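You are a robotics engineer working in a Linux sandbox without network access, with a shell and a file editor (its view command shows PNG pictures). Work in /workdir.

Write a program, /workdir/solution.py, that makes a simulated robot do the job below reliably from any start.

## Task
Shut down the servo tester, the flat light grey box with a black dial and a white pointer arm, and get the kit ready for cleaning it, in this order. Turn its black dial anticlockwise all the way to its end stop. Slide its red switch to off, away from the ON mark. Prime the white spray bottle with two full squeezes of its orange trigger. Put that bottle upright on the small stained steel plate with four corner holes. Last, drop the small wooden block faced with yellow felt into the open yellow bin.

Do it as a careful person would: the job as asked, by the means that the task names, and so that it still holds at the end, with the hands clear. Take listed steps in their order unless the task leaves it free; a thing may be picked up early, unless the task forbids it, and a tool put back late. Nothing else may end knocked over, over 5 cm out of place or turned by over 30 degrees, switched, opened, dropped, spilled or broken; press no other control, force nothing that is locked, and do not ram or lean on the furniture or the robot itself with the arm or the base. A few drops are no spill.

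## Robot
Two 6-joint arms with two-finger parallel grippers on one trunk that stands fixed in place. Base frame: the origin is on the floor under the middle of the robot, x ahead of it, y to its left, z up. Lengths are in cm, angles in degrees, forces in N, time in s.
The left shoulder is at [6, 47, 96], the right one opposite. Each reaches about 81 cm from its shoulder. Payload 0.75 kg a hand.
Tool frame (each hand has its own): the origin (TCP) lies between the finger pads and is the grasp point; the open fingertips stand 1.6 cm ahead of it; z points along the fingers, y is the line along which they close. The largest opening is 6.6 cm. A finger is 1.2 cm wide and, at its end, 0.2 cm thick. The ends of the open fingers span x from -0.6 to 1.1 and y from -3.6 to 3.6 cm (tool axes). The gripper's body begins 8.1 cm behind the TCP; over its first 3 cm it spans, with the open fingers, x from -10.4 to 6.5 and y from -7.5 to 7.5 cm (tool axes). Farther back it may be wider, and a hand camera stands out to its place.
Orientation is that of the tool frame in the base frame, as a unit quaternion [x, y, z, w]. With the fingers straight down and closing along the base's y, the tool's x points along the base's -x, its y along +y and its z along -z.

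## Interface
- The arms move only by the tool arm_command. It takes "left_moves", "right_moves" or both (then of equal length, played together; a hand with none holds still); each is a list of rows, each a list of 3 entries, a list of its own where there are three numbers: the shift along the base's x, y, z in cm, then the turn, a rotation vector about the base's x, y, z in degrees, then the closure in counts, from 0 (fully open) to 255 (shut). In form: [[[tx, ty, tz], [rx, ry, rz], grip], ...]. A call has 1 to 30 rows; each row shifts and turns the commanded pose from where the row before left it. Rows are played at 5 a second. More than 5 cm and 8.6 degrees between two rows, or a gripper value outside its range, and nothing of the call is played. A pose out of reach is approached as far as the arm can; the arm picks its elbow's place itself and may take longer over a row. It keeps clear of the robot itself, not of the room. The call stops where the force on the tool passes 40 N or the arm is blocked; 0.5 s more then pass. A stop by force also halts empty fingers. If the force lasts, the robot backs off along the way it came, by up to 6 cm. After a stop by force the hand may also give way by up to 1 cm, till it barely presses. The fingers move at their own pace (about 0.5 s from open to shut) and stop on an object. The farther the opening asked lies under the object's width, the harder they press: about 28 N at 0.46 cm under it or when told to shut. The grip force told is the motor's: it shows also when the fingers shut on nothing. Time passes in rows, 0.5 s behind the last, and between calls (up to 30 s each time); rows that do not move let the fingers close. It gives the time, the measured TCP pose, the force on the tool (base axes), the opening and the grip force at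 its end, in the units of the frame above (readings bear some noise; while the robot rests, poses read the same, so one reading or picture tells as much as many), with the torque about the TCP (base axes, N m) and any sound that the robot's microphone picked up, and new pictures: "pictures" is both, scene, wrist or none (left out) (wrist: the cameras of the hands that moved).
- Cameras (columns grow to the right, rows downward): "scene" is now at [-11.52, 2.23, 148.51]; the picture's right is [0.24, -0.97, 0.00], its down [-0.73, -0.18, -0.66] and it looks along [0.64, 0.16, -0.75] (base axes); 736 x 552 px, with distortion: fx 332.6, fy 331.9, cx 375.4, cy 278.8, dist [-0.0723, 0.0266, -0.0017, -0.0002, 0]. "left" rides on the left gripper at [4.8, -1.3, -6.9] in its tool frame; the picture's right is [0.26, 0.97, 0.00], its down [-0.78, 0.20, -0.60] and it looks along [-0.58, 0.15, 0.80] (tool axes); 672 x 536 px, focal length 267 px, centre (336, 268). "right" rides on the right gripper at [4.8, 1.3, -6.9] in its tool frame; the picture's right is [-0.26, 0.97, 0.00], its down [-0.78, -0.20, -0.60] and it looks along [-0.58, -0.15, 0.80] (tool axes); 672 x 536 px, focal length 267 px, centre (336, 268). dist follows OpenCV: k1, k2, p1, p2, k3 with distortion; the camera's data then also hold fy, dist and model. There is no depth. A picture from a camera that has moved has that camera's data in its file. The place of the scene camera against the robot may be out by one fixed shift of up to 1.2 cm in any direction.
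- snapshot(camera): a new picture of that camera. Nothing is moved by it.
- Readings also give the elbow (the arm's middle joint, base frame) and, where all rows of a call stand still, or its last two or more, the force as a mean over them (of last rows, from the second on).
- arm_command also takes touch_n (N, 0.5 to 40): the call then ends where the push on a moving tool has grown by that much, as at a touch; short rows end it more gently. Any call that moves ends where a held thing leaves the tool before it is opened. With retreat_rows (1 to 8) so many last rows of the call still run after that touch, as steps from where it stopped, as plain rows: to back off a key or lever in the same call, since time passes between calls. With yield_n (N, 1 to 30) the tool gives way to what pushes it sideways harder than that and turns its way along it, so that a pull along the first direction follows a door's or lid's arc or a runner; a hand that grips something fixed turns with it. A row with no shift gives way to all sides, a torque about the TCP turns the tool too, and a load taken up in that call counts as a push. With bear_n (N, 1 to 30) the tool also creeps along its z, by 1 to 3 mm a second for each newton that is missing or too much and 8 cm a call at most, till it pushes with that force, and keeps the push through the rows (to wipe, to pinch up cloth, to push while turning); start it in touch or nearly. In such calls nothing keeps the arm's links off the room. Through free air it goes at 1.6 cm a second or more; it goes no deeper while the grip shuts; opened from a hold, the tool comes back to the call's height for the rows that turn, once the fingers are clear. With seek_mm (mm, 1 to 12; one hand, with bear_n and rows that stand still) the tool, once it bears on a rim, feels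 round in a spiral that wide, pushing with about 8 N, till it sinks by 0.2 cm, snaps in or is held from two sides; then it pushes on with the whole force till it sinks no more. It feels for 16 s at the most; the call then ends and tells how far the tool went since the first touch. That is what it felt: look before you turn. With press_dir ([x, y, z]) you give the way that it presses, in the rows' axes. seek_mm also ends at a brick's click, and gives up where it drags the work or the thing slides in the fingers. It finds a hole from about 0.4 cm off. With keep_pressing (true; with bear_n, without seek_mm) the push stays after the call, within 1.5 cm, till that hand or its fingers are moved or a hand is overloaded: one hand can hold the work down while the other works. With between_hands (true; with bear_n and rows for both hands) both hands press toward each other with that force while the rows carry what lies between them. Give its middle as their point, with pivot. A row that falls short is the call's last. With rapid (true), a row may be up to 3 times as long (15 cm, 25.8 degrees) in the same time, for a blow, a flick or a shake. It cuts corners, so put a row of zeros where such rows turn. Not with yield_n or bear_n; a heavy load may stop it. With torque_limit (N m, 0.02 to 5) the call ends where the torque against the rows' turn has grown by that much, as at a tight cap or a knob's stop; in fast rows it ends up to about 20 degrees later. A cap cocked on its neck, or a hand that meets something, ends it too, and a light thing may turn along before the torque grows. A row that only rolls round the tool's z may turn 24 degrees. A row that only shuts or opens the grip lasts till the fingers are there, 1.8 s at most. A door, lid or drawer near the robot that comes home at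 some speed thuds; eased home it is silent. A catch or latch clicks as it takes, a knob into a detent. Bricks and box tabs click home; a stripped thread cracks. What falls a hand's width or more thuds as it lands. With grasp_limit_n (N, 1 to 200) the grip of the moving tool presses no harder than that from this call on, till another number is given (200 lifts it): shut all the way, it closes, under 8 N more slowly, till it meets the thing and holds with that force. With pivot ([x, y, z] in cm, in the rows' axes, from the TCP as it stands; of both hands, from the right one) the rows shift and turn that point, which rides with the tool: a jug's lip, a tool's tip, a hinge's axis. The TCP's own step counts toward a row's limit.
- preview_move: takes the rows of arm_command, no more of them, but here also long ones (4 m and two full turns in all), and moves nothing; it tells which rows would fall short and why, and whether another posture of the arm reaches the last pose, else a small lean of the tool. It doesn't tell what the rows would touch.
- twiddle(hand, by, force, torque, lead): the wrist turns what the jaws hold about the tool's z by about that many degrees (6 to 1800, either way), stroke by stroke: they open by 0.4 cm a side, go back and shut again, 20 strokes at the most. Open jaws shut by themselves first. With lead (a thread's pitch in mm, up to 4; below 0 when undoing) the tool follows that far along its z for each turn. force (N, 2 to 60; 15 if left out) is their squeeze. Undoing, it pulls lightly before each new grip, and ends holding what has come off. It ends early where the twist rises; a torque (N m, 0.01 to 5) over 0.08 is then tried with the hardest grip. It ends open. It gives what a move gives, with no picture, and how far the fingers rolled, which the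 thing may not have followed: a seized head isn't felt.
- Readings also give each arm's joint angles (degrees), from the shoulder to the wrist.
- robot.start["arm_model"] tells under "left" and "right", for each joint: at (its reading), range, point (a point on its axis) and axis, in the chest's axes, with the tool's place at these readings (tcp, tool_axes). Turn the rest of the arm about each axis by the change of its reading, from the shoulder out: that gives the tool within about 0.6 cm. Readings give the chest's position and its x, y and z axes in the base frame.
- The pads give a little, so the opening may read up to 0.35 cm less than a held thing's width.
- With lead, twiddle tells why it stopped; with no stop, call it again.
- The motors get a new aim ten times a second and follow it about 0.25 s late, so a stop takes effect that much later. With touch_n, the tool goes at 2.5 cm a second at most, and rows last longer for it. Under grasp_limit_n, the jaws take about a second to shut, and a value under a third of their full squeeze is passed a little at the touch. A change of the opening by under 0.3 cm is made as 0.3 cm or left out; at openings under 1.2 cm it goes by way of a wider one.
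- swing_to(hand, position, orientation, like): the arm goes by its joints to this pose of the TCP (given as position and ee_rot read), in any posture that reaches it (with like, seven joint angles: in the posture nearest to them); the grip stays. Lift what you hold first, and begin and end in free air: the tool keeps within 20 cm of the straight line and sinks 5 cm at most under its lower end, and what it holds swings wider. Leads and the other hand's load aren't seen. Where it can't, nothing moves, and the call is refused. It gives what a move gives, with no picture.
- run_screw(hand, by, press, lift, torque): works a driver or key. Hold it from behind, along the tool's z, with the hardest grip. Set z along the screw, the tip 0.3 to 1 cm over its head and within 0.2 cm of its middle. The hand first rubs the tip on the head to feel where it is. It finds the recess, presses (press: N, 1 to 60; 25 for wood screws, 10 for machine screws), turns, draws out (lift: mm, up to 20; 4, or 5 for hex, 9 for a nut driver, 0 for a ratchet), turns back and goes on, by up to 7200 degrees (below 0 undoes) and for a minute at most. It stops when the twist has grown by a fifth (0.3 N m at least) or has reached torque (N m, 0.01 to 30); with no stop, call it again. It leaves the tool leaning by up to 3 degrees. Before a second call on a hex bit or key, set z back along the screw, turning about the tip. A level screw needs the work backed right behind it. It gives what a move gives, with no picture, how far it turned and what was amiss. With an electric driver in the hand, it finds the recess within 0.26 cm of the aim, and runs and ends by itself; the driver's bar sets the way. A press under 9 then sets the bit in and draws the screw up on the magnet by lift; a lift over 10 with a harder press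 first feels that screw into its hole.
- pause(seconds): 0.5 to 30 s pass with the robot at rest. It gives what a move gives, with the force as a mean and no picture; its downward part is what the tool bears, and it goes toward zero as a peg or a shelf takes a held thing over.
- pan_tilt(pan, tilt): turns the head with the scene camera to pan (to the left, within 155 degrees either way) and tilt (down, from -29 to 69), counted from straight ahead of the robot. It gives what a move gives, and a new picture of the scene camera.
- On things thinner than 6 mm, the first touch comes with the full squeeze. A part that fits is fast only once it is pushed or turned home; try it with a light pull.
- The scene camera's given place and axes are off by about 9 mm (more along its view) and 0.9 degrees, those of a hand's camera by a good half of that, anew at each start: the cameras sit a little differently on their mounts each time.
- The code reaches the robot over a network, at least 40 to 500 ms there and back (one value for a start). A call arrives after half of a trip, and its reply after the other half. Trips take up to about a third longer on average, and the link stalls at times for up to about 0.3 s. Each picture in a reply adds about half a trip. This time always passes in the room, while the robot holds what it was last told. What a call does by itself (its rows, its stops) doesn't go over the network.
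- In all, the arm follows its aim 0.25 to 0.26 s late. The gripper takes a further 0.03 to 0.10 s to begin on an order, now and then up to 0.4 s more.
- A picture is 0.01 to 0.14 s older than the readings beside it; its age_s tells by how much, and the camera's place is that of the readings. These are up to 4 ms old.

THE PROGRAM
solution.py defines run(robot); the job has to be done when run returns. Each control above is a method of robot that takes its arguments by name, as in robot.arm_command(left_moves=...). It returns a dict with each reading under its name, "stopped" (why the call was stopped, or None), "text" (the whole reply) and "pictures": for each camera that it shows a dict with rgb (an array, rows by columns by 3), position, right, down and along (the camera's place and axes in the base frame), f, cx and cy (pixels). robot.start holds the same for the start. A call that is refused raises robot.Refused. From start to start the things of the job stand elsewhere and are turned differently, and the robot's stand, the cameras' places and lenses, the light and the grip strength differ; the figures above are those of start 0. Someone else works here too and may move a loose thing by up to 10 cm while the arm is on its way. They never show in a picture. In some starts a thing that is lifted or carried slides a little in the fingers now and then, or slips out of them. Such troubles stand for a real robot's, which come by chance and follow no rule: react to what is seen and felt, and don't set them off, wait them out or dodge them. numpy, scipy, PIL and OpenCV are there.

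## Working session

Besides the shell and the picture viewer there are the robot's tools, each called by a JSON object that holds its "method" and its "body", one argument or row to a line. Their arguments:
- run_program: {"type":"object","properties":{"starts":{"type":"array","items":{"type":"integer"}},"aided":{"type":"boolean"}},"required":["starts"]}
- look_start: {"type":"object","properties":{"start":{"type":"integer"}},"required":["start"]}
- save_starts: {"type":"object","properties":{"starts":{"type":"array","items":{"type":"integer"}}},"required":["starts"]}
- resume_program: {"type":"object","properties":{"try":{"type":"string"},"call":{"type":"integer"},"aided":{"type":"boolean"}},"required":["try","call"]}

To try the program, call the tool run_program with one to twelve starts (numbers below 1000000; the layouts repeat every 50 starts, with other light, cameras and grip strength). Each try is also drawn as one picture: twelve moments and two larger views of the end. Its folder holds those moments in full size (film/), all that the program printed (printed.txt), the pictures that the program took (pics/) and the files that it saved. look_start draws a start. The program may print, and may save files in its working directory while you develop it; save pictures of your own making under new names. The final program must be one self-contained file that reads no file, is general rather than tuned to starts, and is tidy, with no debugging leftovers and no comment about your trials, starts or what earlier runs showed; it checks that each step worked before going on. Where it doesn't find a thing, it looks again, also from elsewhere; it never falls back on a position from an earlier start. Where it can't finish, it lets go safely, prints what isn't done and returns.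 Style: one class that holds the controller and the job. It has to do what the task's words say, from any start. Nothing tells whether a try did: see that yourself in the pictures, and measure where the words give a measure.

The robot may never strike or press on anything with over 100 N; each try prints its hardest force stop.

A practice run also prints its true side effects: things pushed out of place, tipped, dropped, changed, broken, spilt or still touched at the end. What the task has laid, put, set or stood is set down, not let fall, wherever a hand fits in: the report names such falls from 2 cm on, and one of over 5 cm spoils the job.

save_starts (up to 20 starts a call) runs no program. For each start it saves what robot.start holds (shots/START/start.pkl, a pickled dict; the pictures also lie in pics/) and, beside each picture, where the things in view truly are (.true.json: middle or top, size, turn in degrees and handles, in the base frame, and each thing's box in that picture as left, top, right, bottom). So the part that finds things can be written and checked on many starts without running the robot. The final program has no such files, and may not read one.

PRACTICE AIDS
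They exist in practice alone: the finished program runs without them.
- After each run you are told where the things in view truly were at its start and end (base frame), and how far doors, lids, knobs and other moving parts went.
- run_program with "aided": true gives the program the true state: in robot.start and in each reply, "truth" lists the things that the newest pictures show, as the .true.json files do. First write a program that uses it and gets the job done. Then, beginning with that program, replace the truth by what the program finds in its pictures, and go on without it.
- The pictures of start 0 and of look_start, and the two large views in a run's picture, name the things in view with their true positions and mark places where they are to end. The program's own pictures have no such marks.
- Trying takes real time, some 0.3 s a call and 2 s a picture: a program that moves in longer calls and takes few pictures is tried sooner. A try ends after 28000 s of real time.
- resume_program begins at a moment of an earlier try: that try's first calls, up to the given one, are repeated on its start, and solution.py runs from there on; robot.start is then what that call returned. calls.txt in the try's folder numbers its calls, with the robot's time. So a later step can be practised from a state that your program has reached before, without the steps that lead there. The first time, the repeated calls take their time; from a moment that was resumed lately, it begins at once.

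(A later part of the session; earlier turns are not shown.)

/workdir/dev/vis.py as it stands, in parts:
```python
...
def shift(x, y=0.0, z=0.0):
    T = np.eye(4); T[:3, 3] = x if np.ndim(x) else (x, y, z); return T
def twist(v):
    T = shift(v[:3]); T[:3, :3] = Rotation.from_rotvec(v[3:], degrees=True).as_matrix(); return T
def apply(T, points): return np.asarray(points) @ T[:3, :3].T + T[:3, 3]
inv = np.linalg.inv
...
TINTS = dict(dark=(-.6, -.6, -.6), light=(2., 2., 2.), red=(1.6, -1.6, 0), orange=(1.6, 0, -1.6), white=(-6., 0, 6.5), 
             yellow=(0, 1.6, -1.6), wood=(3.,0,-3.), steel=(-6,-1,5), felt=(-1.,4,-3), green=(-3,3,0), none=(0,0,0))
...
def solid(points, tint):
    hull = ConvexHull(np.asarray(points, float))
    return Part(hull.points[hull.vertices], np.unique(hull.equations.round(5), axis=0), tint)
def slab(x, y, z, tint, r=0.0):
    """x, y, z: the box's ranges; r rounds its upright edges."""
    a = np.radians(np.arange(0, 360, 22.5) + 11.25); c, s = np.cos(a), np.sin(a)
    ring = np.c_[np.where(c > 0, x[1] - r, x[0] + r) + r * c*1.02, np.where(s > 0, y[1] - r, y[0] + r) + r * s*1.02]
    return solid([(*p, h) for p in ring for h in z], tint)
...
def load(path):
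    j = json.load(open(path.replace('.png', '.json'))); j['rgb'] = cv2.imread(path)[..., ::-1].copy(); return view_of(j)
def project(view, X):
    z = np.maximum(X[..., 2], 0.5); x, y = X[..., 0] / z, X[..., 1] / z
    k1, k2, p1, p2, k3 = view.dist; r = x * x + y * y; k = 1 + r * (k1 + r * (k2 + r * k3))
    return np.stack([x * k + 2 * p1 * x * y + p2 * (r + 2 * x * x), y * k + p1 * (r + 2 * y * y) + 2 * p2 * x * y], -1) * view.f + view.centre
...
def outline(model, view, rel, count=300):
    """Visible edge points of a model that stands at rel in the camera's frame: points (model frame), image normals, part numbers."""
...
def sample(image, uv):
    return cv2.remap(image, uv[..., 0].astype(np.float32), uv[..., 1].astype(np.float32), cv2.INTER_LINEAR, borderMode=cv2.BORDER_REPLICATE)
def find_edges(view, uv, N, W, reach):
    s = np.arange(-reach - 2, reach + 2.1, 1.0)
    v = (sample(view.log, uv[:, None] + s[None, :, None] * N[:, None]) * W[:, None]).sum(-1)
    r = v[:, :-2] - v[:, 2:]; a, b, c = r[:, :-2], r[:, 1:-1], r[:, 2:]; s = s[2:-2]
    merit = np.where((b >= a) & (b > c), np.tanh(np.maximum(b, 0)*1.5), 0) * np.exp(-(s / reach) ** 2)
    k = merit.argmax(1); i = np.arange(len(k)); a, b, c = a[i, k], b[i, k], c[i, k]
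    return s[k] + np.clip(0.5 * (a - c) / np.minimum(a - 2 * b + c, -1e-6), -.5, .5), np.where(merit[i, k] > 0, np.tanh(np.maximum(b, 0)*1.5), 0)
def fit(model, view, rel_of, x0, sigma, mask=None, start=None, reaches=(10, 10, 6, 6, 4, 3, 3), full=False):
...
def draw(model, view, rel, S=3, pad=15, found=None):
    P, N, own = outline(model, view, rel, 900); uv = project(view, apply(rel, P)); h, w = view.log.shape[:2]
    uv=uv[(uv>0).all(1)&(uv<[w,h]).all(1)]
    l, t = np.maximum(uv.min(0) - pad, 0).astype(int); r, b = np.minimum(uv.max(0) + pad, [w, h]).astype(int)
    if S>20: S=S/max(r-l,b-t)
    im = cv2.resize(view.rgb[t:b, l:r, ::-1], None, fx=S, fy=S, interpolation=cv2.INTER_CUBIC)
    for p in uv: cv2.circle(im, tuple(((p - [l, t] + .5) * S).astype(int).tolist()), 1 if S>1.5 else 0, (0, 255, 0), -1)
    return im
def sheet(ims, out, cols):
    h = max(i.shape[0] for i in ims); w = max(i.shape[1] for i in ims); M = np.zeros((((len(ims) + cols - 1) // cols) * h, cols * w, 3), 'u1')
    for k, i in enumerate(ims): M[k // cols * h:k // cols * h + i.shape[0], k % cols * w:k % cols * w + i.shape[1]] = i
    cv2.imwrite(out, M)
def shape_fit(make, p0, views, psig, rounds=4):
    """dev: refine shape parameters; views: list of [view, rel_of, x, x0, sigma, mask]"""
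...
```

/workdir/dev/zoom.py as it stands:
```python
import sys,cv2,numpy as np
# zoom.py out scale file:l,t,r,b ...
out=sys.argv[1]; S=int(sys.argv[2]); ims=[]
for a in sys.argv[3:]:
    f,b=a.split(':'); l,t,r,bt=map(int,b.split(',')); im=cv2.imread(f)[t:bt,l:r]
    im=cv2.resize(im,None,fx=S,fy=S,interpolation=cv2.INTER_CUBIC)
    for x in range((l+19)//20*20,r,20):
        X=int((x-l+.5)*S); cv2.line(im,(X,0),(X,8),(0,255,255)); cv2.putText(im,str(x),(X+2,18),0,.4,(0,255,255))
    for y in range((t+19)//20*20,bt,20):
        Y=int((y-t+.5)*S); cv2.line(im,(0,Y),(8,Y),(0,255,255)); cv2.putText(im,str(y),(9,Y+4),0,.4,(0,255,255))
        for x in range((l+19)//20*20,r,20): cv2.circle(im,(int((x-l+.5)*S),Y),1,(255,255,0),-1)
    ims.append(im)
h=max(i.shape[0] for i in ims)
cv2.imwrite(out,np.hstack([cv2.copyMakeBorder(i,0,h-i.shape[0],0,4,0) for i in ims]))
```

View /workdir/m.png

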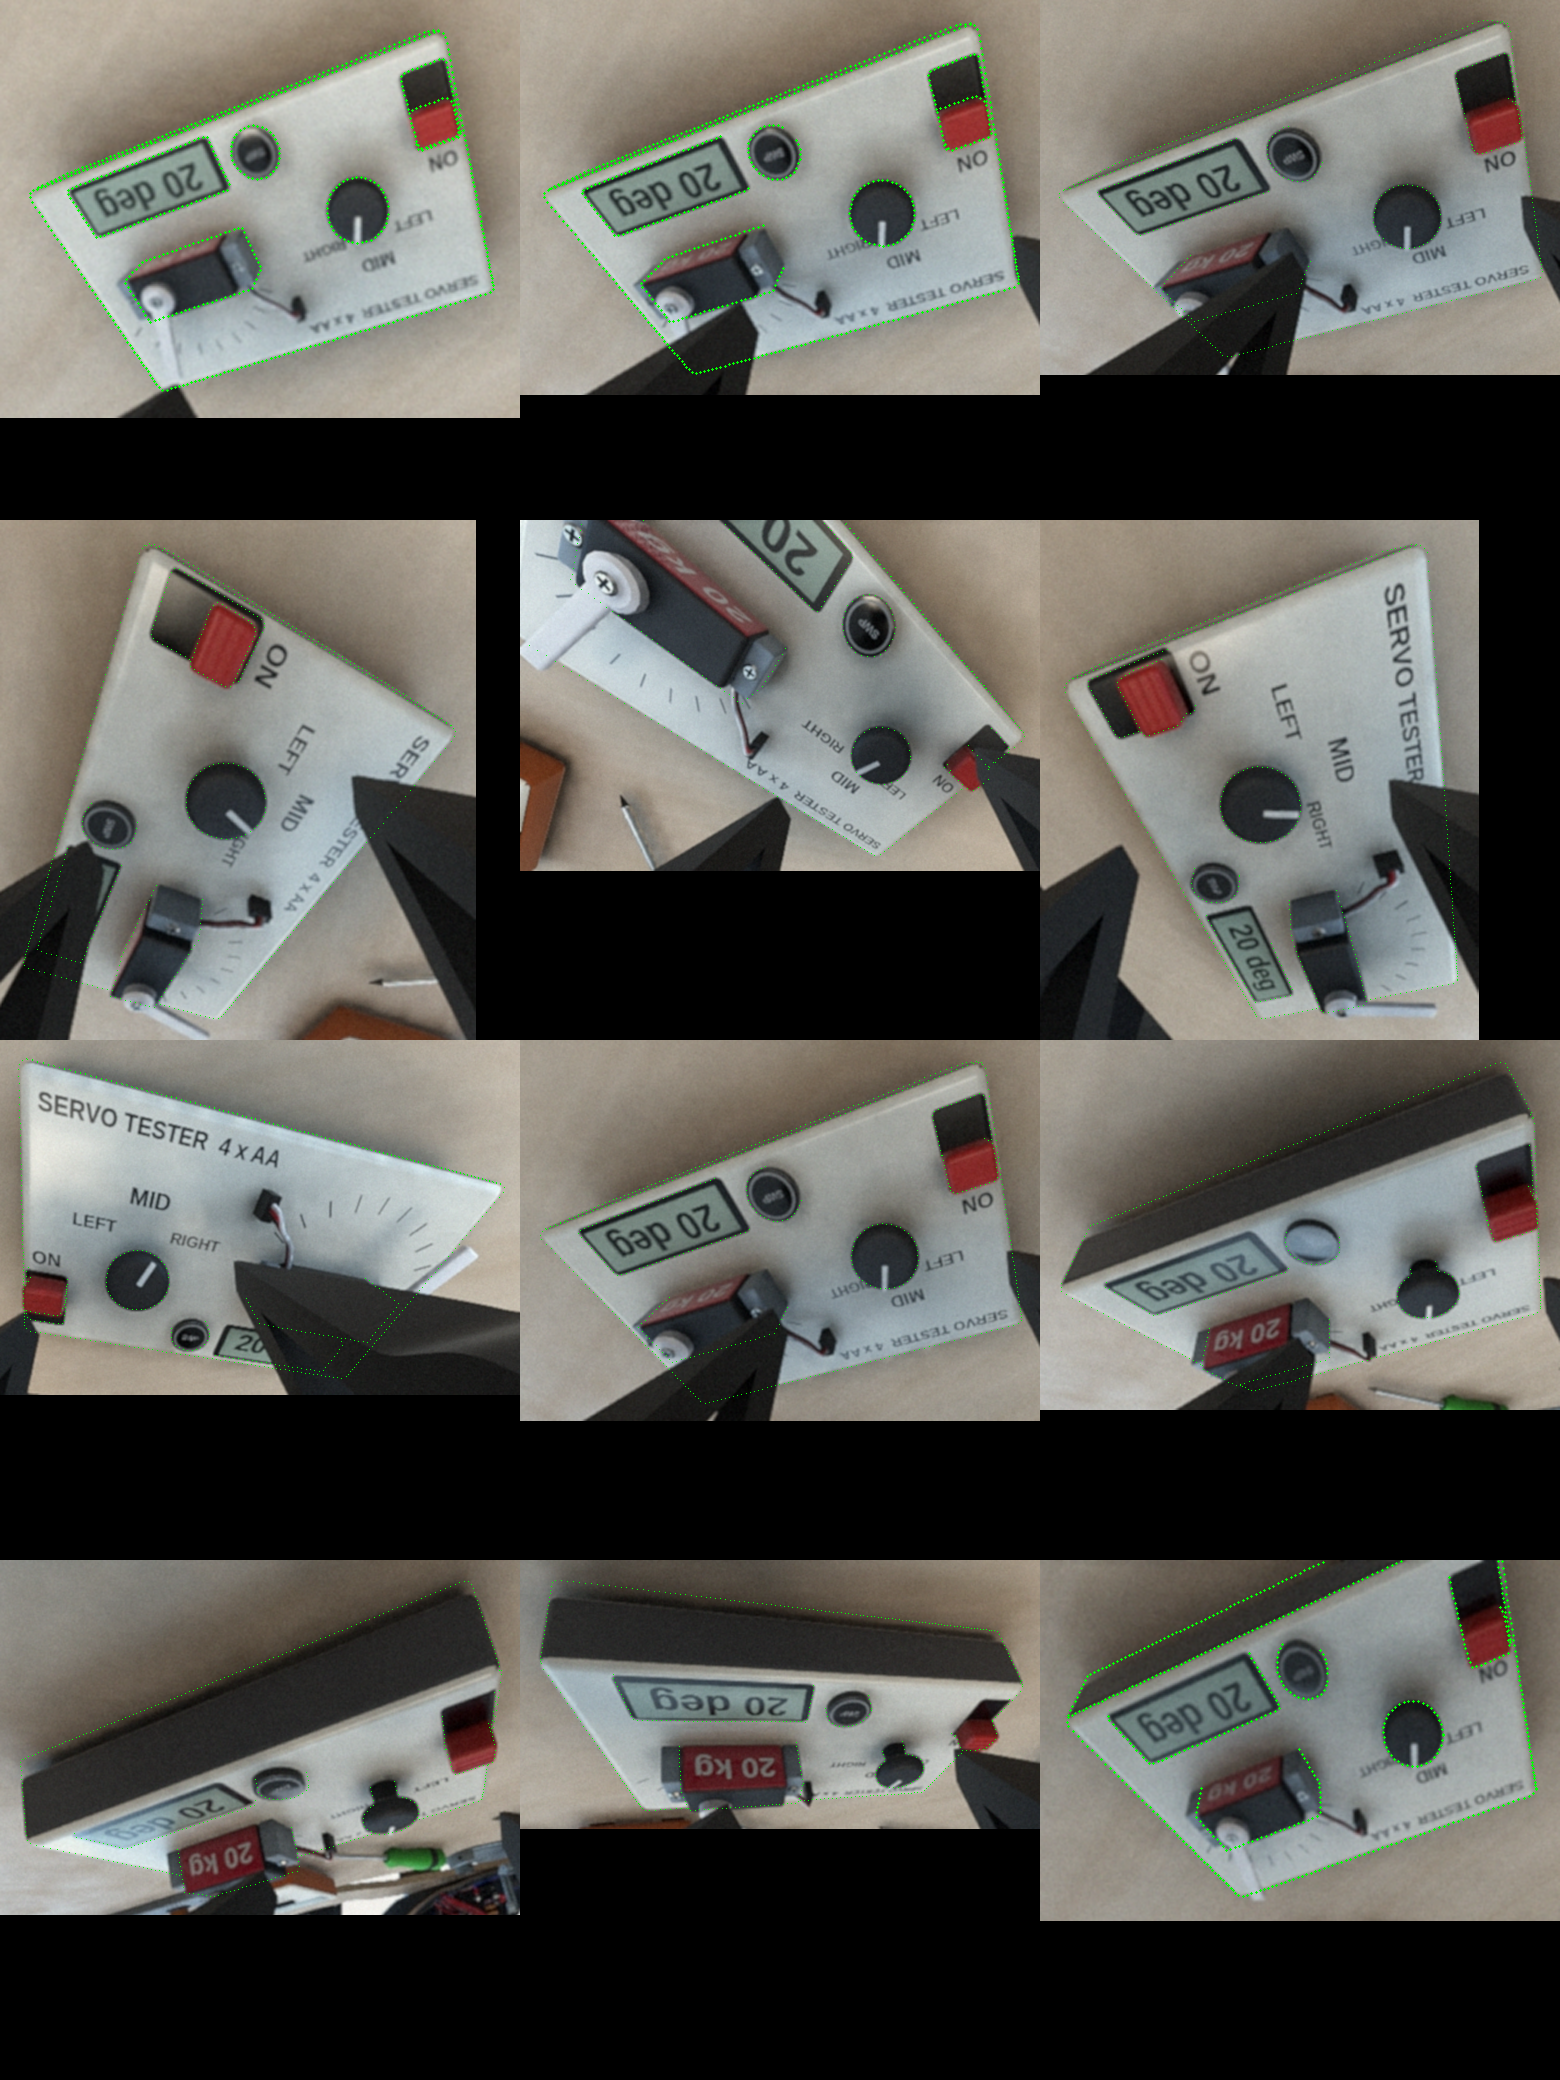

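```bash
cd /workdir; cat > dev/t_fing.py <<'E'
import sys,pickle; sys.path.insert(0,'/workdir/dev')
from vis import *
def fingers(gap,p):
    parts=[]
    for s in (-1,1):
        parts.append(solid([(x,s*(gap/2+y),z) for z,xs,t in ((1.6,(-.2,p['x1']),p['t0']),(-3.8,(p['far'],p['near']),p['t1'])) for x in xs for y in (0,t)],'dark'))
    for s in (-1,1):
        parts.append(slab((-1.6,2.25),sorted((s*(gap/2-.1),s*(gap/2+4.2))),(-8,-3.3),'none'))
    return parts
p=dict(x1=.68,t0=.17,far=-1.05,near=2.06,t1=1.6)
def mount(h):
    s=1 if h=='right' else -1
    T=shift(4.8,1.3*s,-6.9); T[:3,:3]=Rotation.from_matrix(np.array([[-.2555*s,.9668,0],[-.7756,-.205*s,-.597],[-.5772,-.1525*s,.8022]]).T).as_matrix(); return T
def coarse(model,view,rel,reach=30):
    P,N,own=outline(model,view,rel,200); uv=project(view,apply(rel,P)); W=np.array([TINTS[q.tint] for q in model])[own]
    g=np.arange(-reach,reach+1,3.); D=np.stack(np.meshgrid(g,g),-1).reshape(-1,1,2)
    r=((sample(view.log,uv+D-2.5*N)-sample(view.log,uv+D+2.5*N))*W).sum(-1)
    return D[np.tanh(r*1.5).mean(1).argmax(),0]
if __name__=='__main__':
  views=[];ims=[]
  for s in range(30):
    for h in ('left','right'):
        v=load(f'shots/{s}/pics/000_{h}.png'); M=mount(h); model=fingers(6.6,p)
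        rel_of=lambda x,M=M: inv(M@twist(x))
        d=coarse(model,v,rel_of(np.zeros(6)))
        x,sc,n=fit(model,v,rel_of,np.zeros(6),[.4,.4,.4,.4,.4,.4],start=[-d[0]*.035,-d[1]*.035,0,0,0,0],reaches=(15,15,10,10,6,4,3,3))
        print(s,h,x.round(2),round(sc,2),n)
        if sc>.6: views.append([v,rel_of,x,np.zeros(6),[.4,.4,.4,.4,.4,.4],None])
        if s<6: ims.append(draw(model,v,rel_of(x),500))
  sheet(ims,'m.png',3)
  p=shape_fit(lambda p:fingers(6.6,p),p,views,{k:.3 for k in p})
  X=np.array([v[2] for v in views]); print(X.mean(0).round(2),X.std(0).round(2))
  print(np.mean([(inv(v[1](v[2]))-inv(v[1](v[3])))[:3,3] for v in views],0))
E
time python3 dev/t_fing.py
```

```text
0 left [-0.49  0.09 -0.34  0.05 -0.18 -0.16] 0.63 269
0 right [-0.45  0.25 -0.33  0.13  0.04  0.11] 0.8 271
1 left [-0.02  0.34  1.14 -0.27 -0.11 -0.03] 0.63 259
1 right [-0.13 -0.15  0.24  0.12  0.02 -0.11] 0.52 280
2 left [-0.37 -0.43  0.29 -0.08  0.02 -0.56] 0.32 284
2 right [-0.17  0.19 -0.04  0.12  0.01  0.34] 0.63 270
3 left [-0.08  0.13  0.13  0.16 -0.18  0.26] 0.68 270
3 right [-0.33  0.29 -0.25  0.08  0.06  0.36] 0.8 269
4 left [ 0.2   0.13  0.52  0.04 -0.13 -0.09] 0.78 271
4 right [-0.08 -0.27 -0.04  0.01  0.01 -0.4 ] 0.49 283
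5 left [-0.01 -0.04  0.38  0.33  0.1  -0.77] 0.42 276
5 right [ 0.36  0.15 -0.27 -0.02  0.1  -0.1 ] 0.46 269
6 left [ 0.1   0.31  0.13  0.13 -0.1  -0.08] 0.68 266
6 right [ 0.11  0.43  0.23 -0.13  0.15 -0.13] 0.57 258
7 left [ 0.01 -0.53  0.25  0.4  -0.14 -1.04] 0.6 290
7 right [ 0.75  0.23 -0.02  0.03  0.01  0.65] 0.56 261
8 left [-0.05  0.35  0.17 -0.15 -0.15 -0.02] 0.68 262
8 right [ 0.19 -0.29 -0.08  0.14  0.06  0.2 ] 0.54 281
9 left [-0.06  0.06 -0.33  0.04 -0.09 -0.19] 0.6 273
9 right [ 0.54 -0.02 -0.07  0.12 -0.04  0.61] 0.5 272
10 left [-0.33  0.43 -0.16  0.01 -0.13  0.06] 0.49 258
10 right [ 0.15 -0.06 -0.32  0.09  0.12  0.16] 0.63 276
11 left [-0.09  0.52  0.1  -0.12 -0.11 -0.14] 0.65 255
11 right [ 0.04  0.21 -0.4   0.03  0.04  0.17] 0.59 269
12 left [-0.22  0.6  -0.04  0.01 -0.05 -0.45] 0.63 253
12 right [-0.74  0.44  0.43 -0.26 -0.05 -0.05] 0.85 264
13 left [-0.47  0.88  0.17 -0.15 -0.08 -0.08] 0.35 235
13 right [0.47 0.07 0.16 0.05 0.16 0.14] 0.56 270
14 left [-0.23  0.44 -0.01 -0.06 -0.07 -0.32] 0.61 258
14 right [-0.07  0.09 -0.36  0.18  0.07  0.48] 0.65 274
15 left [ 0.16  0.01 -0.58  0.22 -0.13 -0.35] 0.56 275
15 right [-0.33  0.41  0.22 -0.07  0.11  0.02] 0.78 262
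16 left [-0.01  0.47 -0.44 -0.13 -0.08 -0.03] 0.54 260
16 right [ 0.03  0.66  0.37 -0.16  0.05  0.14] 0.43 248
17 left [ 0.28  0.18 -0.35  0.12 -0.05  0.06] 0.66 272
17 right [-0.12  0.18 -0.34  0.02  0.09 -0.05] 0.61 270
18 left [-0.1   0.15  0.21  0.15 -0.18  0.01] 0.72 270
18 right [-0.33  0.04  0.04  0.09  0.09 -0.49] 0.65 276
19 left [ 0.09  0.15 -0.15  0.05 -0.11 -0.15] 0.67 271
19 right [ 0.06  0.47  0.53 -0.12  0.1   0.14] 0.59 256
20 left [-0.19  0.   -0.05  0.13 -0.14  0.02] 0.61 274
20 right [-0.17 -0.51  0.12  0.25 -0.01  0.09] 0.57 291
21 left [ 0.07  0.11 -0.45  0.13 -0.13  0.08] 0.69 272
21 right [-0.26  0.32  0.22 -0.01  0.08  0.08] 0.76 265
22 left [ 0.22 -0.48 -0.7   0.23 -0.07 -0.36] 0.6 289
22 right [ 0.09  0.13 -0.13  0.19 -0.11  0.88] 0.56 270
23 left [-0.03  0.04  0.4   0.13 -0.08  0.25] 0.43 272
23 right [-0.41 -0.06  0.67  0.04  0.07  0.03] 0.63 278
24 left [-0.1   0.18  0.12  0.01 -0.12  0.02] 0.6 268
24 right [-0.6   0.29 -0.31 -0.11  0.02 -0.46] 0.49 270
25 left [-0.58 -0.09  0.23  0.17 -0.02 -0.75] 0.6 274
25 right [-1.04  0.33  0.43 -0.2   0.01 -0.32] 0.67 270
26 left [ 0.14  0.13  0.13  0.12 -0.1  -0.26] 0.74 273
26 right [-0.26  0.58  0.31 -0.11  0.09 -0.01] 0.7 253
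27 left [-0.17  0.12 -0.3   0.14 -0.16 -0.12] 0.7 271
27 right [-0.09  0.22  0.62 -0.18  0.2  -0.22] 0.74 266
28 left [ 0.52  0.27  0.68  0.07 -0.06 -0.22] 0.79 268
28 right [-0.29  0.41  0.27 -0.14  0.1  -0.27] 0.64 262
29 left [ 0.42 -0.1  -0.44  0.18  0.01  0.11] 0.57 281
29 right [-0.29  0.08  0.02  0.06  0.12 -0.06] 0.73 275
[0.63 0.82 0.66 0.64 0.69 0.81 0.79 0.69 0.69 0.61 0.65 0.65 0.65 0.85
 0.62 0.69 0.79 0.67 0.62 0.74 0.68 0.68 0.63 0.71 0.76 0.63 0.61 0.65
 0.68 0.75 0.7  0.71 0.75 0.8  0.64 0.74]
[0.65 0.84 0.69 0.66 0.71 0.84 0.82 0.7  0.72 0.62 0.67 0.65 0.65 0.9
 0.63 0.72 0.83 0.69 0.65 0.76 0.7  0.7  0.65 0.73 0.79 0.66 0.61 0.65
 0.7  0.77 0.75 0.73 0.78 0.84 0.68 0.77]
[0.68 0.87 0.72 0.67 0.74 0.86 0.83 0.71 0.75 0.64 0.68 0.66 0.66 0.93
 0.66 0.75 0.85 0.7  0.69 0.77 0.71 0.71 0.67 0.74 0.81 0.68 0.62 0.66
 0.7  0.79 0.76 0.75 0.8  0.86 0.7  0.79]
[0.77 0.9  0.77 0.72 0.8  0.9  0.85 0.75 0.81 0.72 0.78 0.75 0.75 0.92
 0.74 0.81 0.87 0.76 0.73 0.84 0.74 0.79 0.76 0.82 0.85 0.7  0.71 0.72
 0.7  0.85 0.8  0.84 0.83 0.88 0.73 0.82]
{'x1': 0.7, 't0': -0.19, 'far': -1.48, 'near': 2.02, 't1': 1.61}
[-0.15  0.04  0.73  0.14 -0.06 -0.06] [0.27 0.15 0.39 0.18 0.25 0.28]
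[-0.41922476 -0.13660096  0.56609605]
real	0m4.833s
user	0m4.706s
sys	0m0.263s
```

View /workdir/m.png

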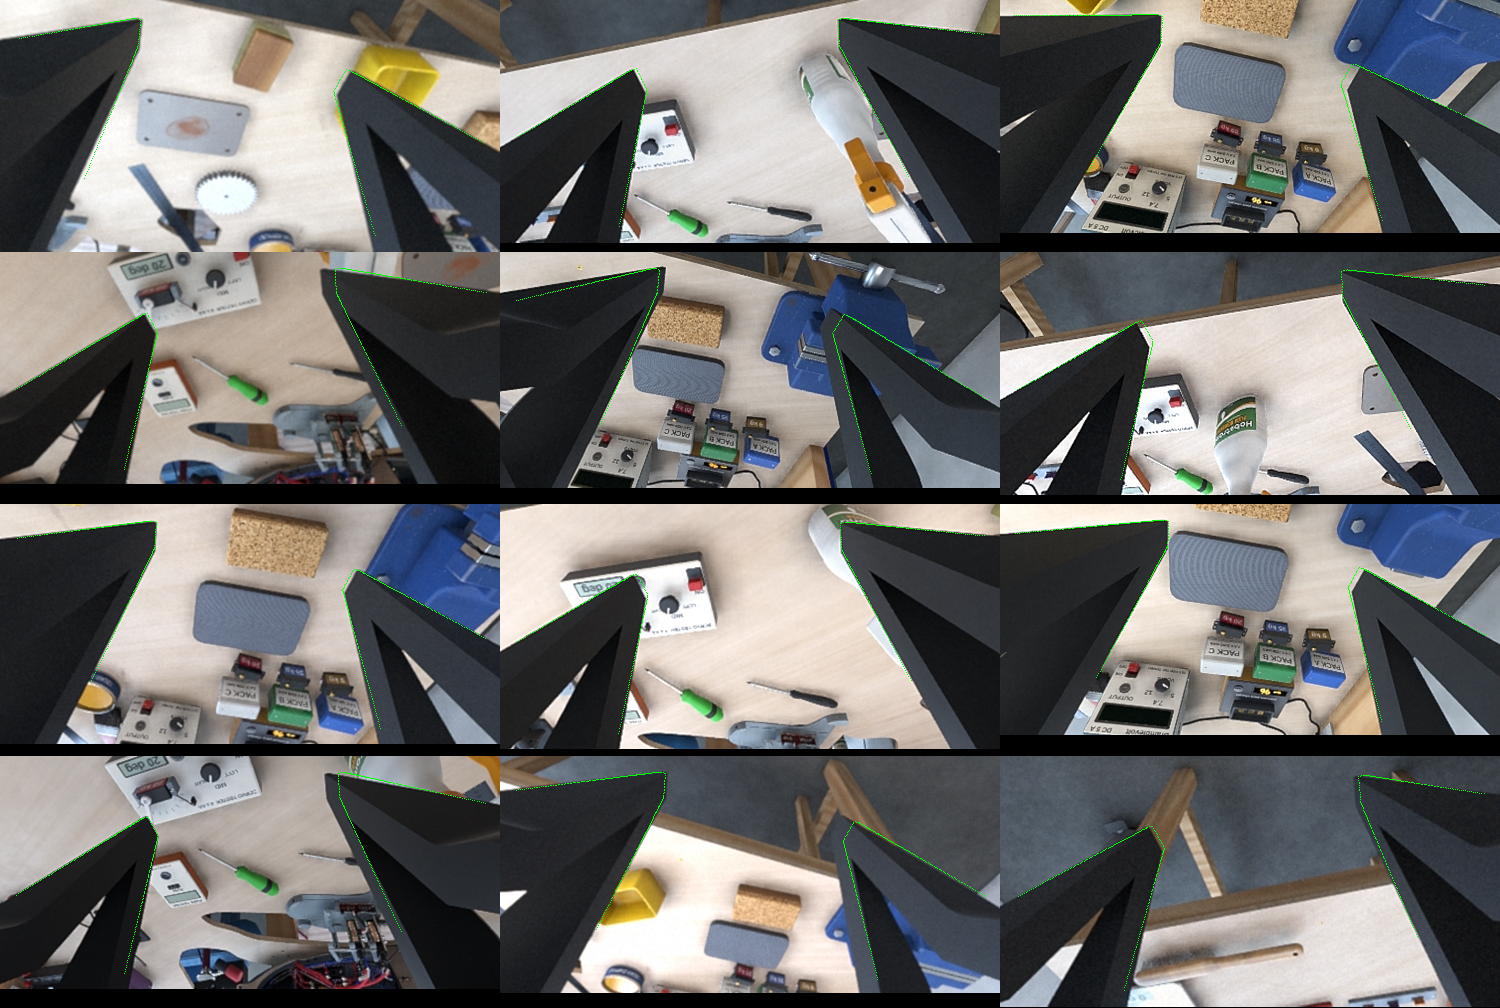

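```bash
cd /workdir; cat > dev/t_fing2.py <<'E'
import sys,pickle; sys.path.insert(0,'/workdir/dev')
from t_fing import *
from scipy.optimize import least_squares
M=mount('right')
data=[(load(f'runs/003_start3/pics/{n}_right.png'),g) for n,g in (('000',6.59),('032',5.29),('033',4.0),('034',2.7),('036',1.4))]
keys=list(p); z=np.r_[-0.33,.29,-.25,0,0,.3,[p[k] for k in keys]]
def dist(model,view,rel,pts,own):
    out=np.zeros(len(pts))
    for i in np.unique(own):
        uv=project(view,apply(rel,model[i].points)); H=ConvexHull(uv).equations
        out[own==i]=(pts[own==i]@H[:,:2].T+H[:,2]).max(1)
    return out
for reach in (10,8,5,4):
    E=[]
    for v,g in data:
        model=fingers(g,dict(zip(keys,z[6:]))); rel=inv(M@twist(z[:6])); P,N,own=outline(model,v,rel,500); uv=project(v,apply(rel,P)); d,s=find_edges(v,uv,N,np.array([TINTS['dark']]*len(P)),reach)
        E.append((uv+d[:,None]*N,own,s))
    def res(z): return np.concatenate([dist(fingers(g,dict(zip(keys,z[6:]))),v,inv(M@twist(z[:6])),e[0],e[1])*e[2] for (v,g),e in zip(data,E)]+[z[3:6]*3])
    s=least_squares(res,z,loss='cauchy',diff_step=None,x_scale=1); z=s.x; print(z.round(2),np.median(abs(s.fun)))
sheet([draw(fingers(g,dict(zip(keys,z[6:]))),v,inv(M@twist(z[:6])),750) for v,g in data],'m.png',2)
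E
time python3 dev/t_fing2.py;  python3 -c "
import json
for s in range(30): print(s,[ (lambda j:(j['f'],j['cx'],j['cy'],j.get('dist')))(json.load(open(f'shots/{s}/pics/000_{h}.json'))) for h in ('left','right')])" | head -8; python3 dev/zoom.py m2.png 2 shots/1/pics/000_right.png:0,150,672,536
```

```text
[-0.41  0.16 -0.1   0.09  0.68  0.44  0.77  0.14 -0.9   1.89  2.42] 0.26777349041869514
[-0.41  0.16 -0.1   0.07  0.63  0.4   0.77  0.14 -0.9   1.89  2.43] 0.22507160626102257
[-0.4   0.16 -0.1   0.07  0.6   0.39  0.77  0.14 -0.9   1.89  2.43] 0.20485063739656997
[-0.4   0.16 -0.1   0.07  0.58  0.39  0.77  0.14 -0.9   1.89  2.43] 0.18324258909698374
0 [(267.1, 336.0, 268.0, None), (267.1, 336.0, 268.0, None)]
1 [(267.1, 336.0, 268.0, None), (267.1, 336.0, 268.0, None)]
2 [(267.1, 336.0, 268.0, None), (267.1, 336.0, 268.0, None)]
3 [(267.1, 336.0, 268.0, None), (267.1, 336.0, 268.0, None)]
4 [(267.1, 336.0, 268.0, None), (267.1, 336.0, 268.0, None)]
5 [(267.1, 336.0, 268.0, None), (267.1, 336.0, 268.0, None)]
6 [(267.1, 336.0, 268.0, None), (267.1, 336.0, 268.0, None)]
7 [(267.1, 336.0, 268.0, None), (267.1, 336.0, 268.0, None)]
real	0m2.056s
user	0m3.482s
sys	0m0.098s
```

View /workdir/m.png

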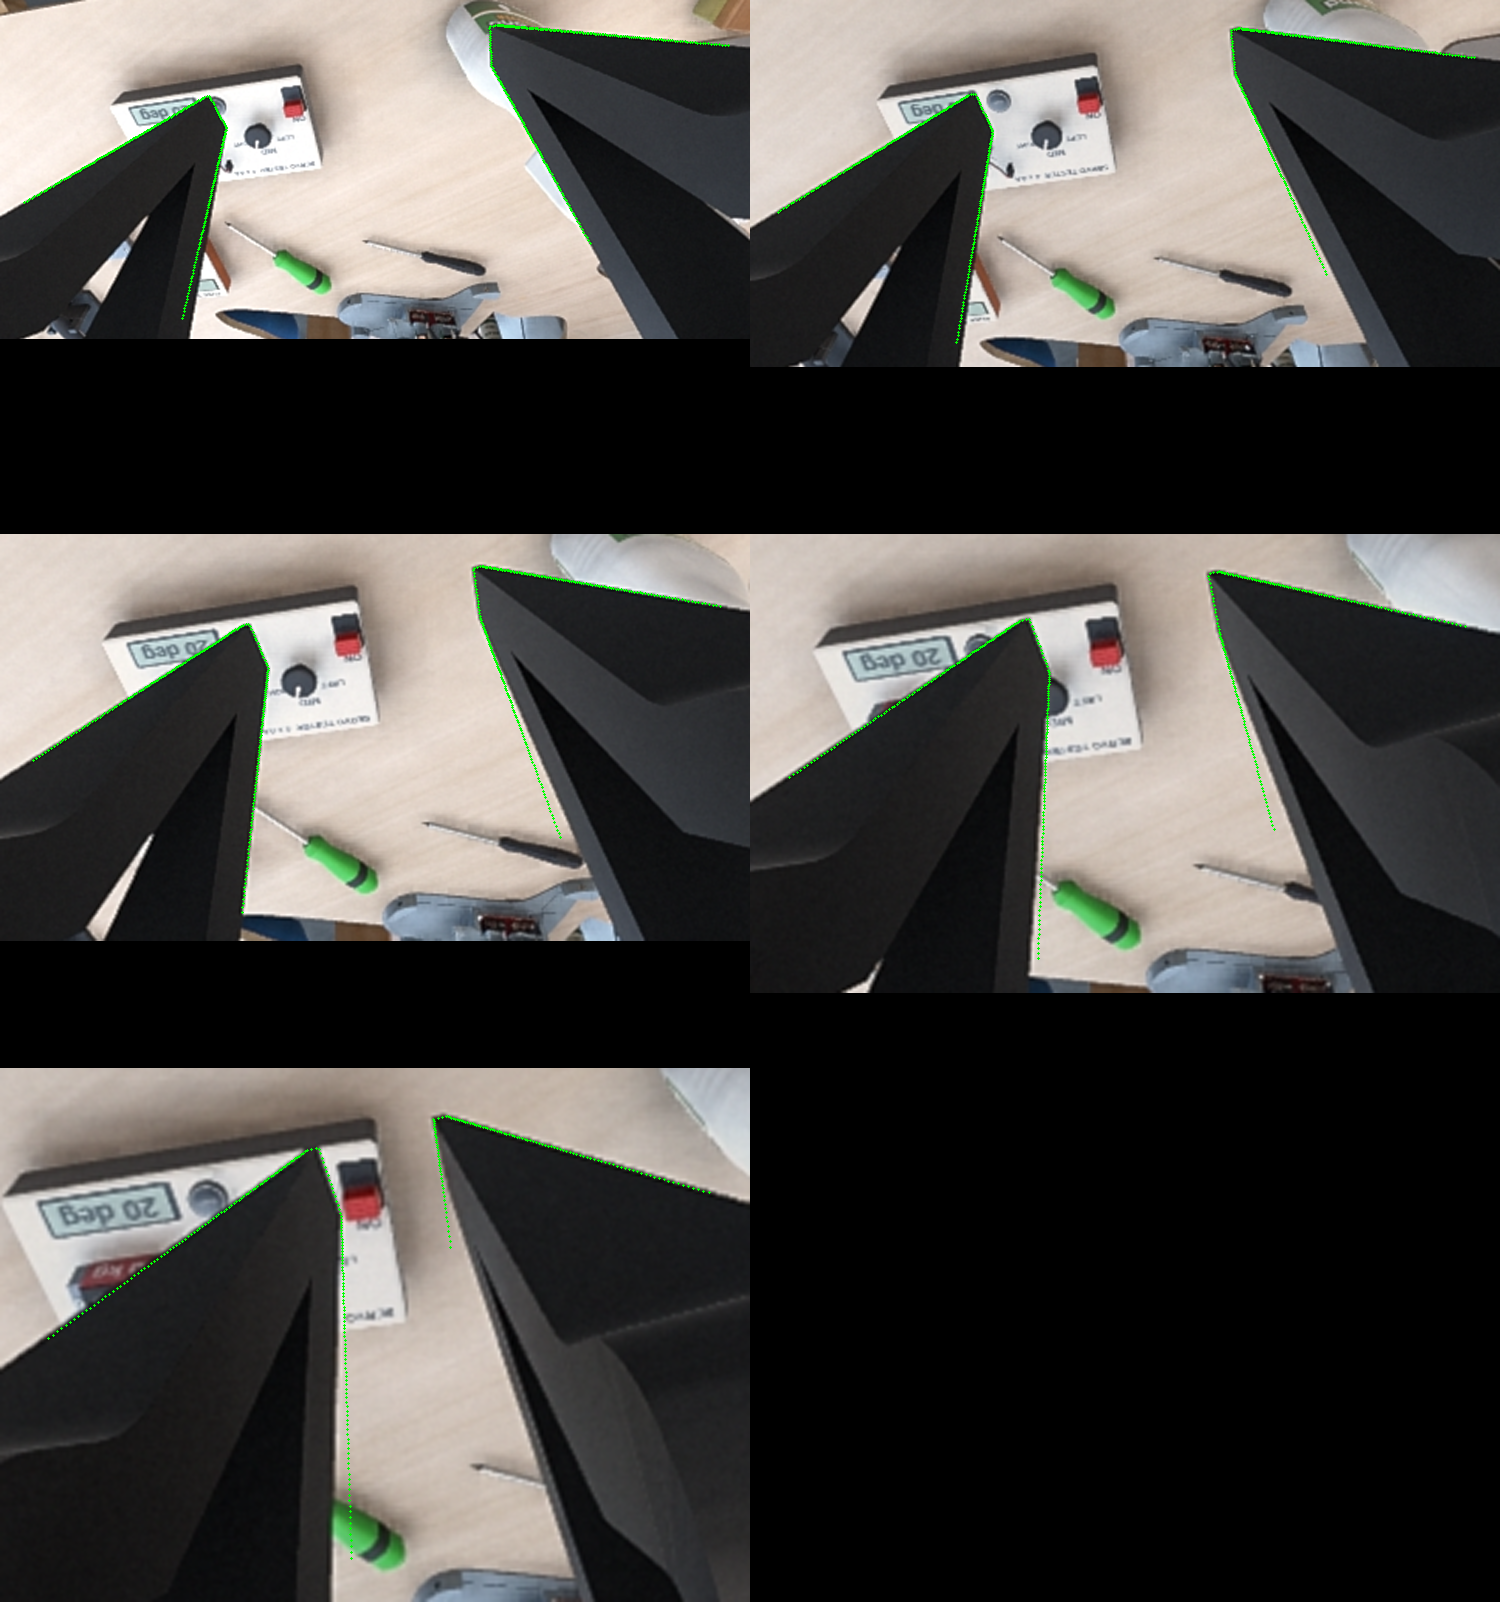

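View /workdir/m2.png

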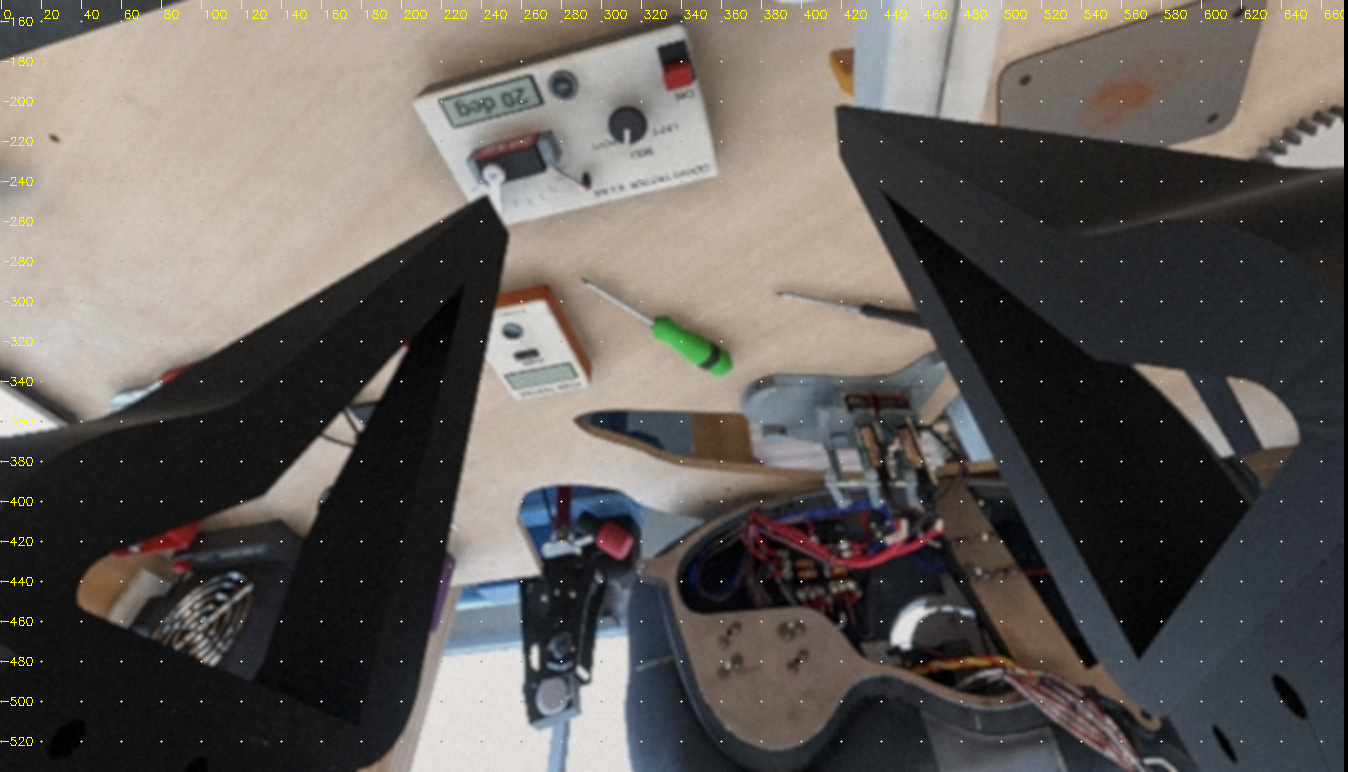

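```bash
cd /workdir; python3 - <<'E'
s=open('dev/t_fing.py').read()
s=s.replace("for z,xs,t in ((1.6,(-.2,p['x1']),p['t0']),(-3.8,(p['far'],p['near']),p['t1'])) for x in xs for y in (0,t)]","for z,xs,ys in ((1.6,(-.2,p['x1']),(p['i0'],p['t0'])),(-3.8,(p['far'],p['near']),(p['i1'],p['t1']))) for x in xs for y in ys]")
s=s.replace("p=dict(x1=.68,t0=.17,far=-1.05,near=2.06,t1=1.6)","p=dict(x1=.75,t0=.15,far=-1.7,near=1.9,t1=2.4,i0=0,i1=0.35)")
open('dev/t_fing.py','w').write(s)
E
python3 dev/t_fing2.py
```

```text
[-0.27  0.16 -0.15  0.08 -0.09  0.38  0.77  0.15 -2.1   1.82  2.59  0.01
  0.52] 0.11495405580802712
[-0.27  0.15 -0.14  0.04 -0.09  0.38  0.77  0.16 -2.1   1.83  2.58  0.01
  0.52] 0.08827911242941186
[-0.26  0.15 -0.14  0.03 -0.09  0.38  0.77  0.16 -2.1   1.83  2.59  0.01
  0.52] 0.08796403860848742
[-0.26  0.15 -0.14  0.04 -0.09  0.38  0.77  0.16 -2.1   1.83  2.58  0.01
  0.52] 0.08697395882709613
```

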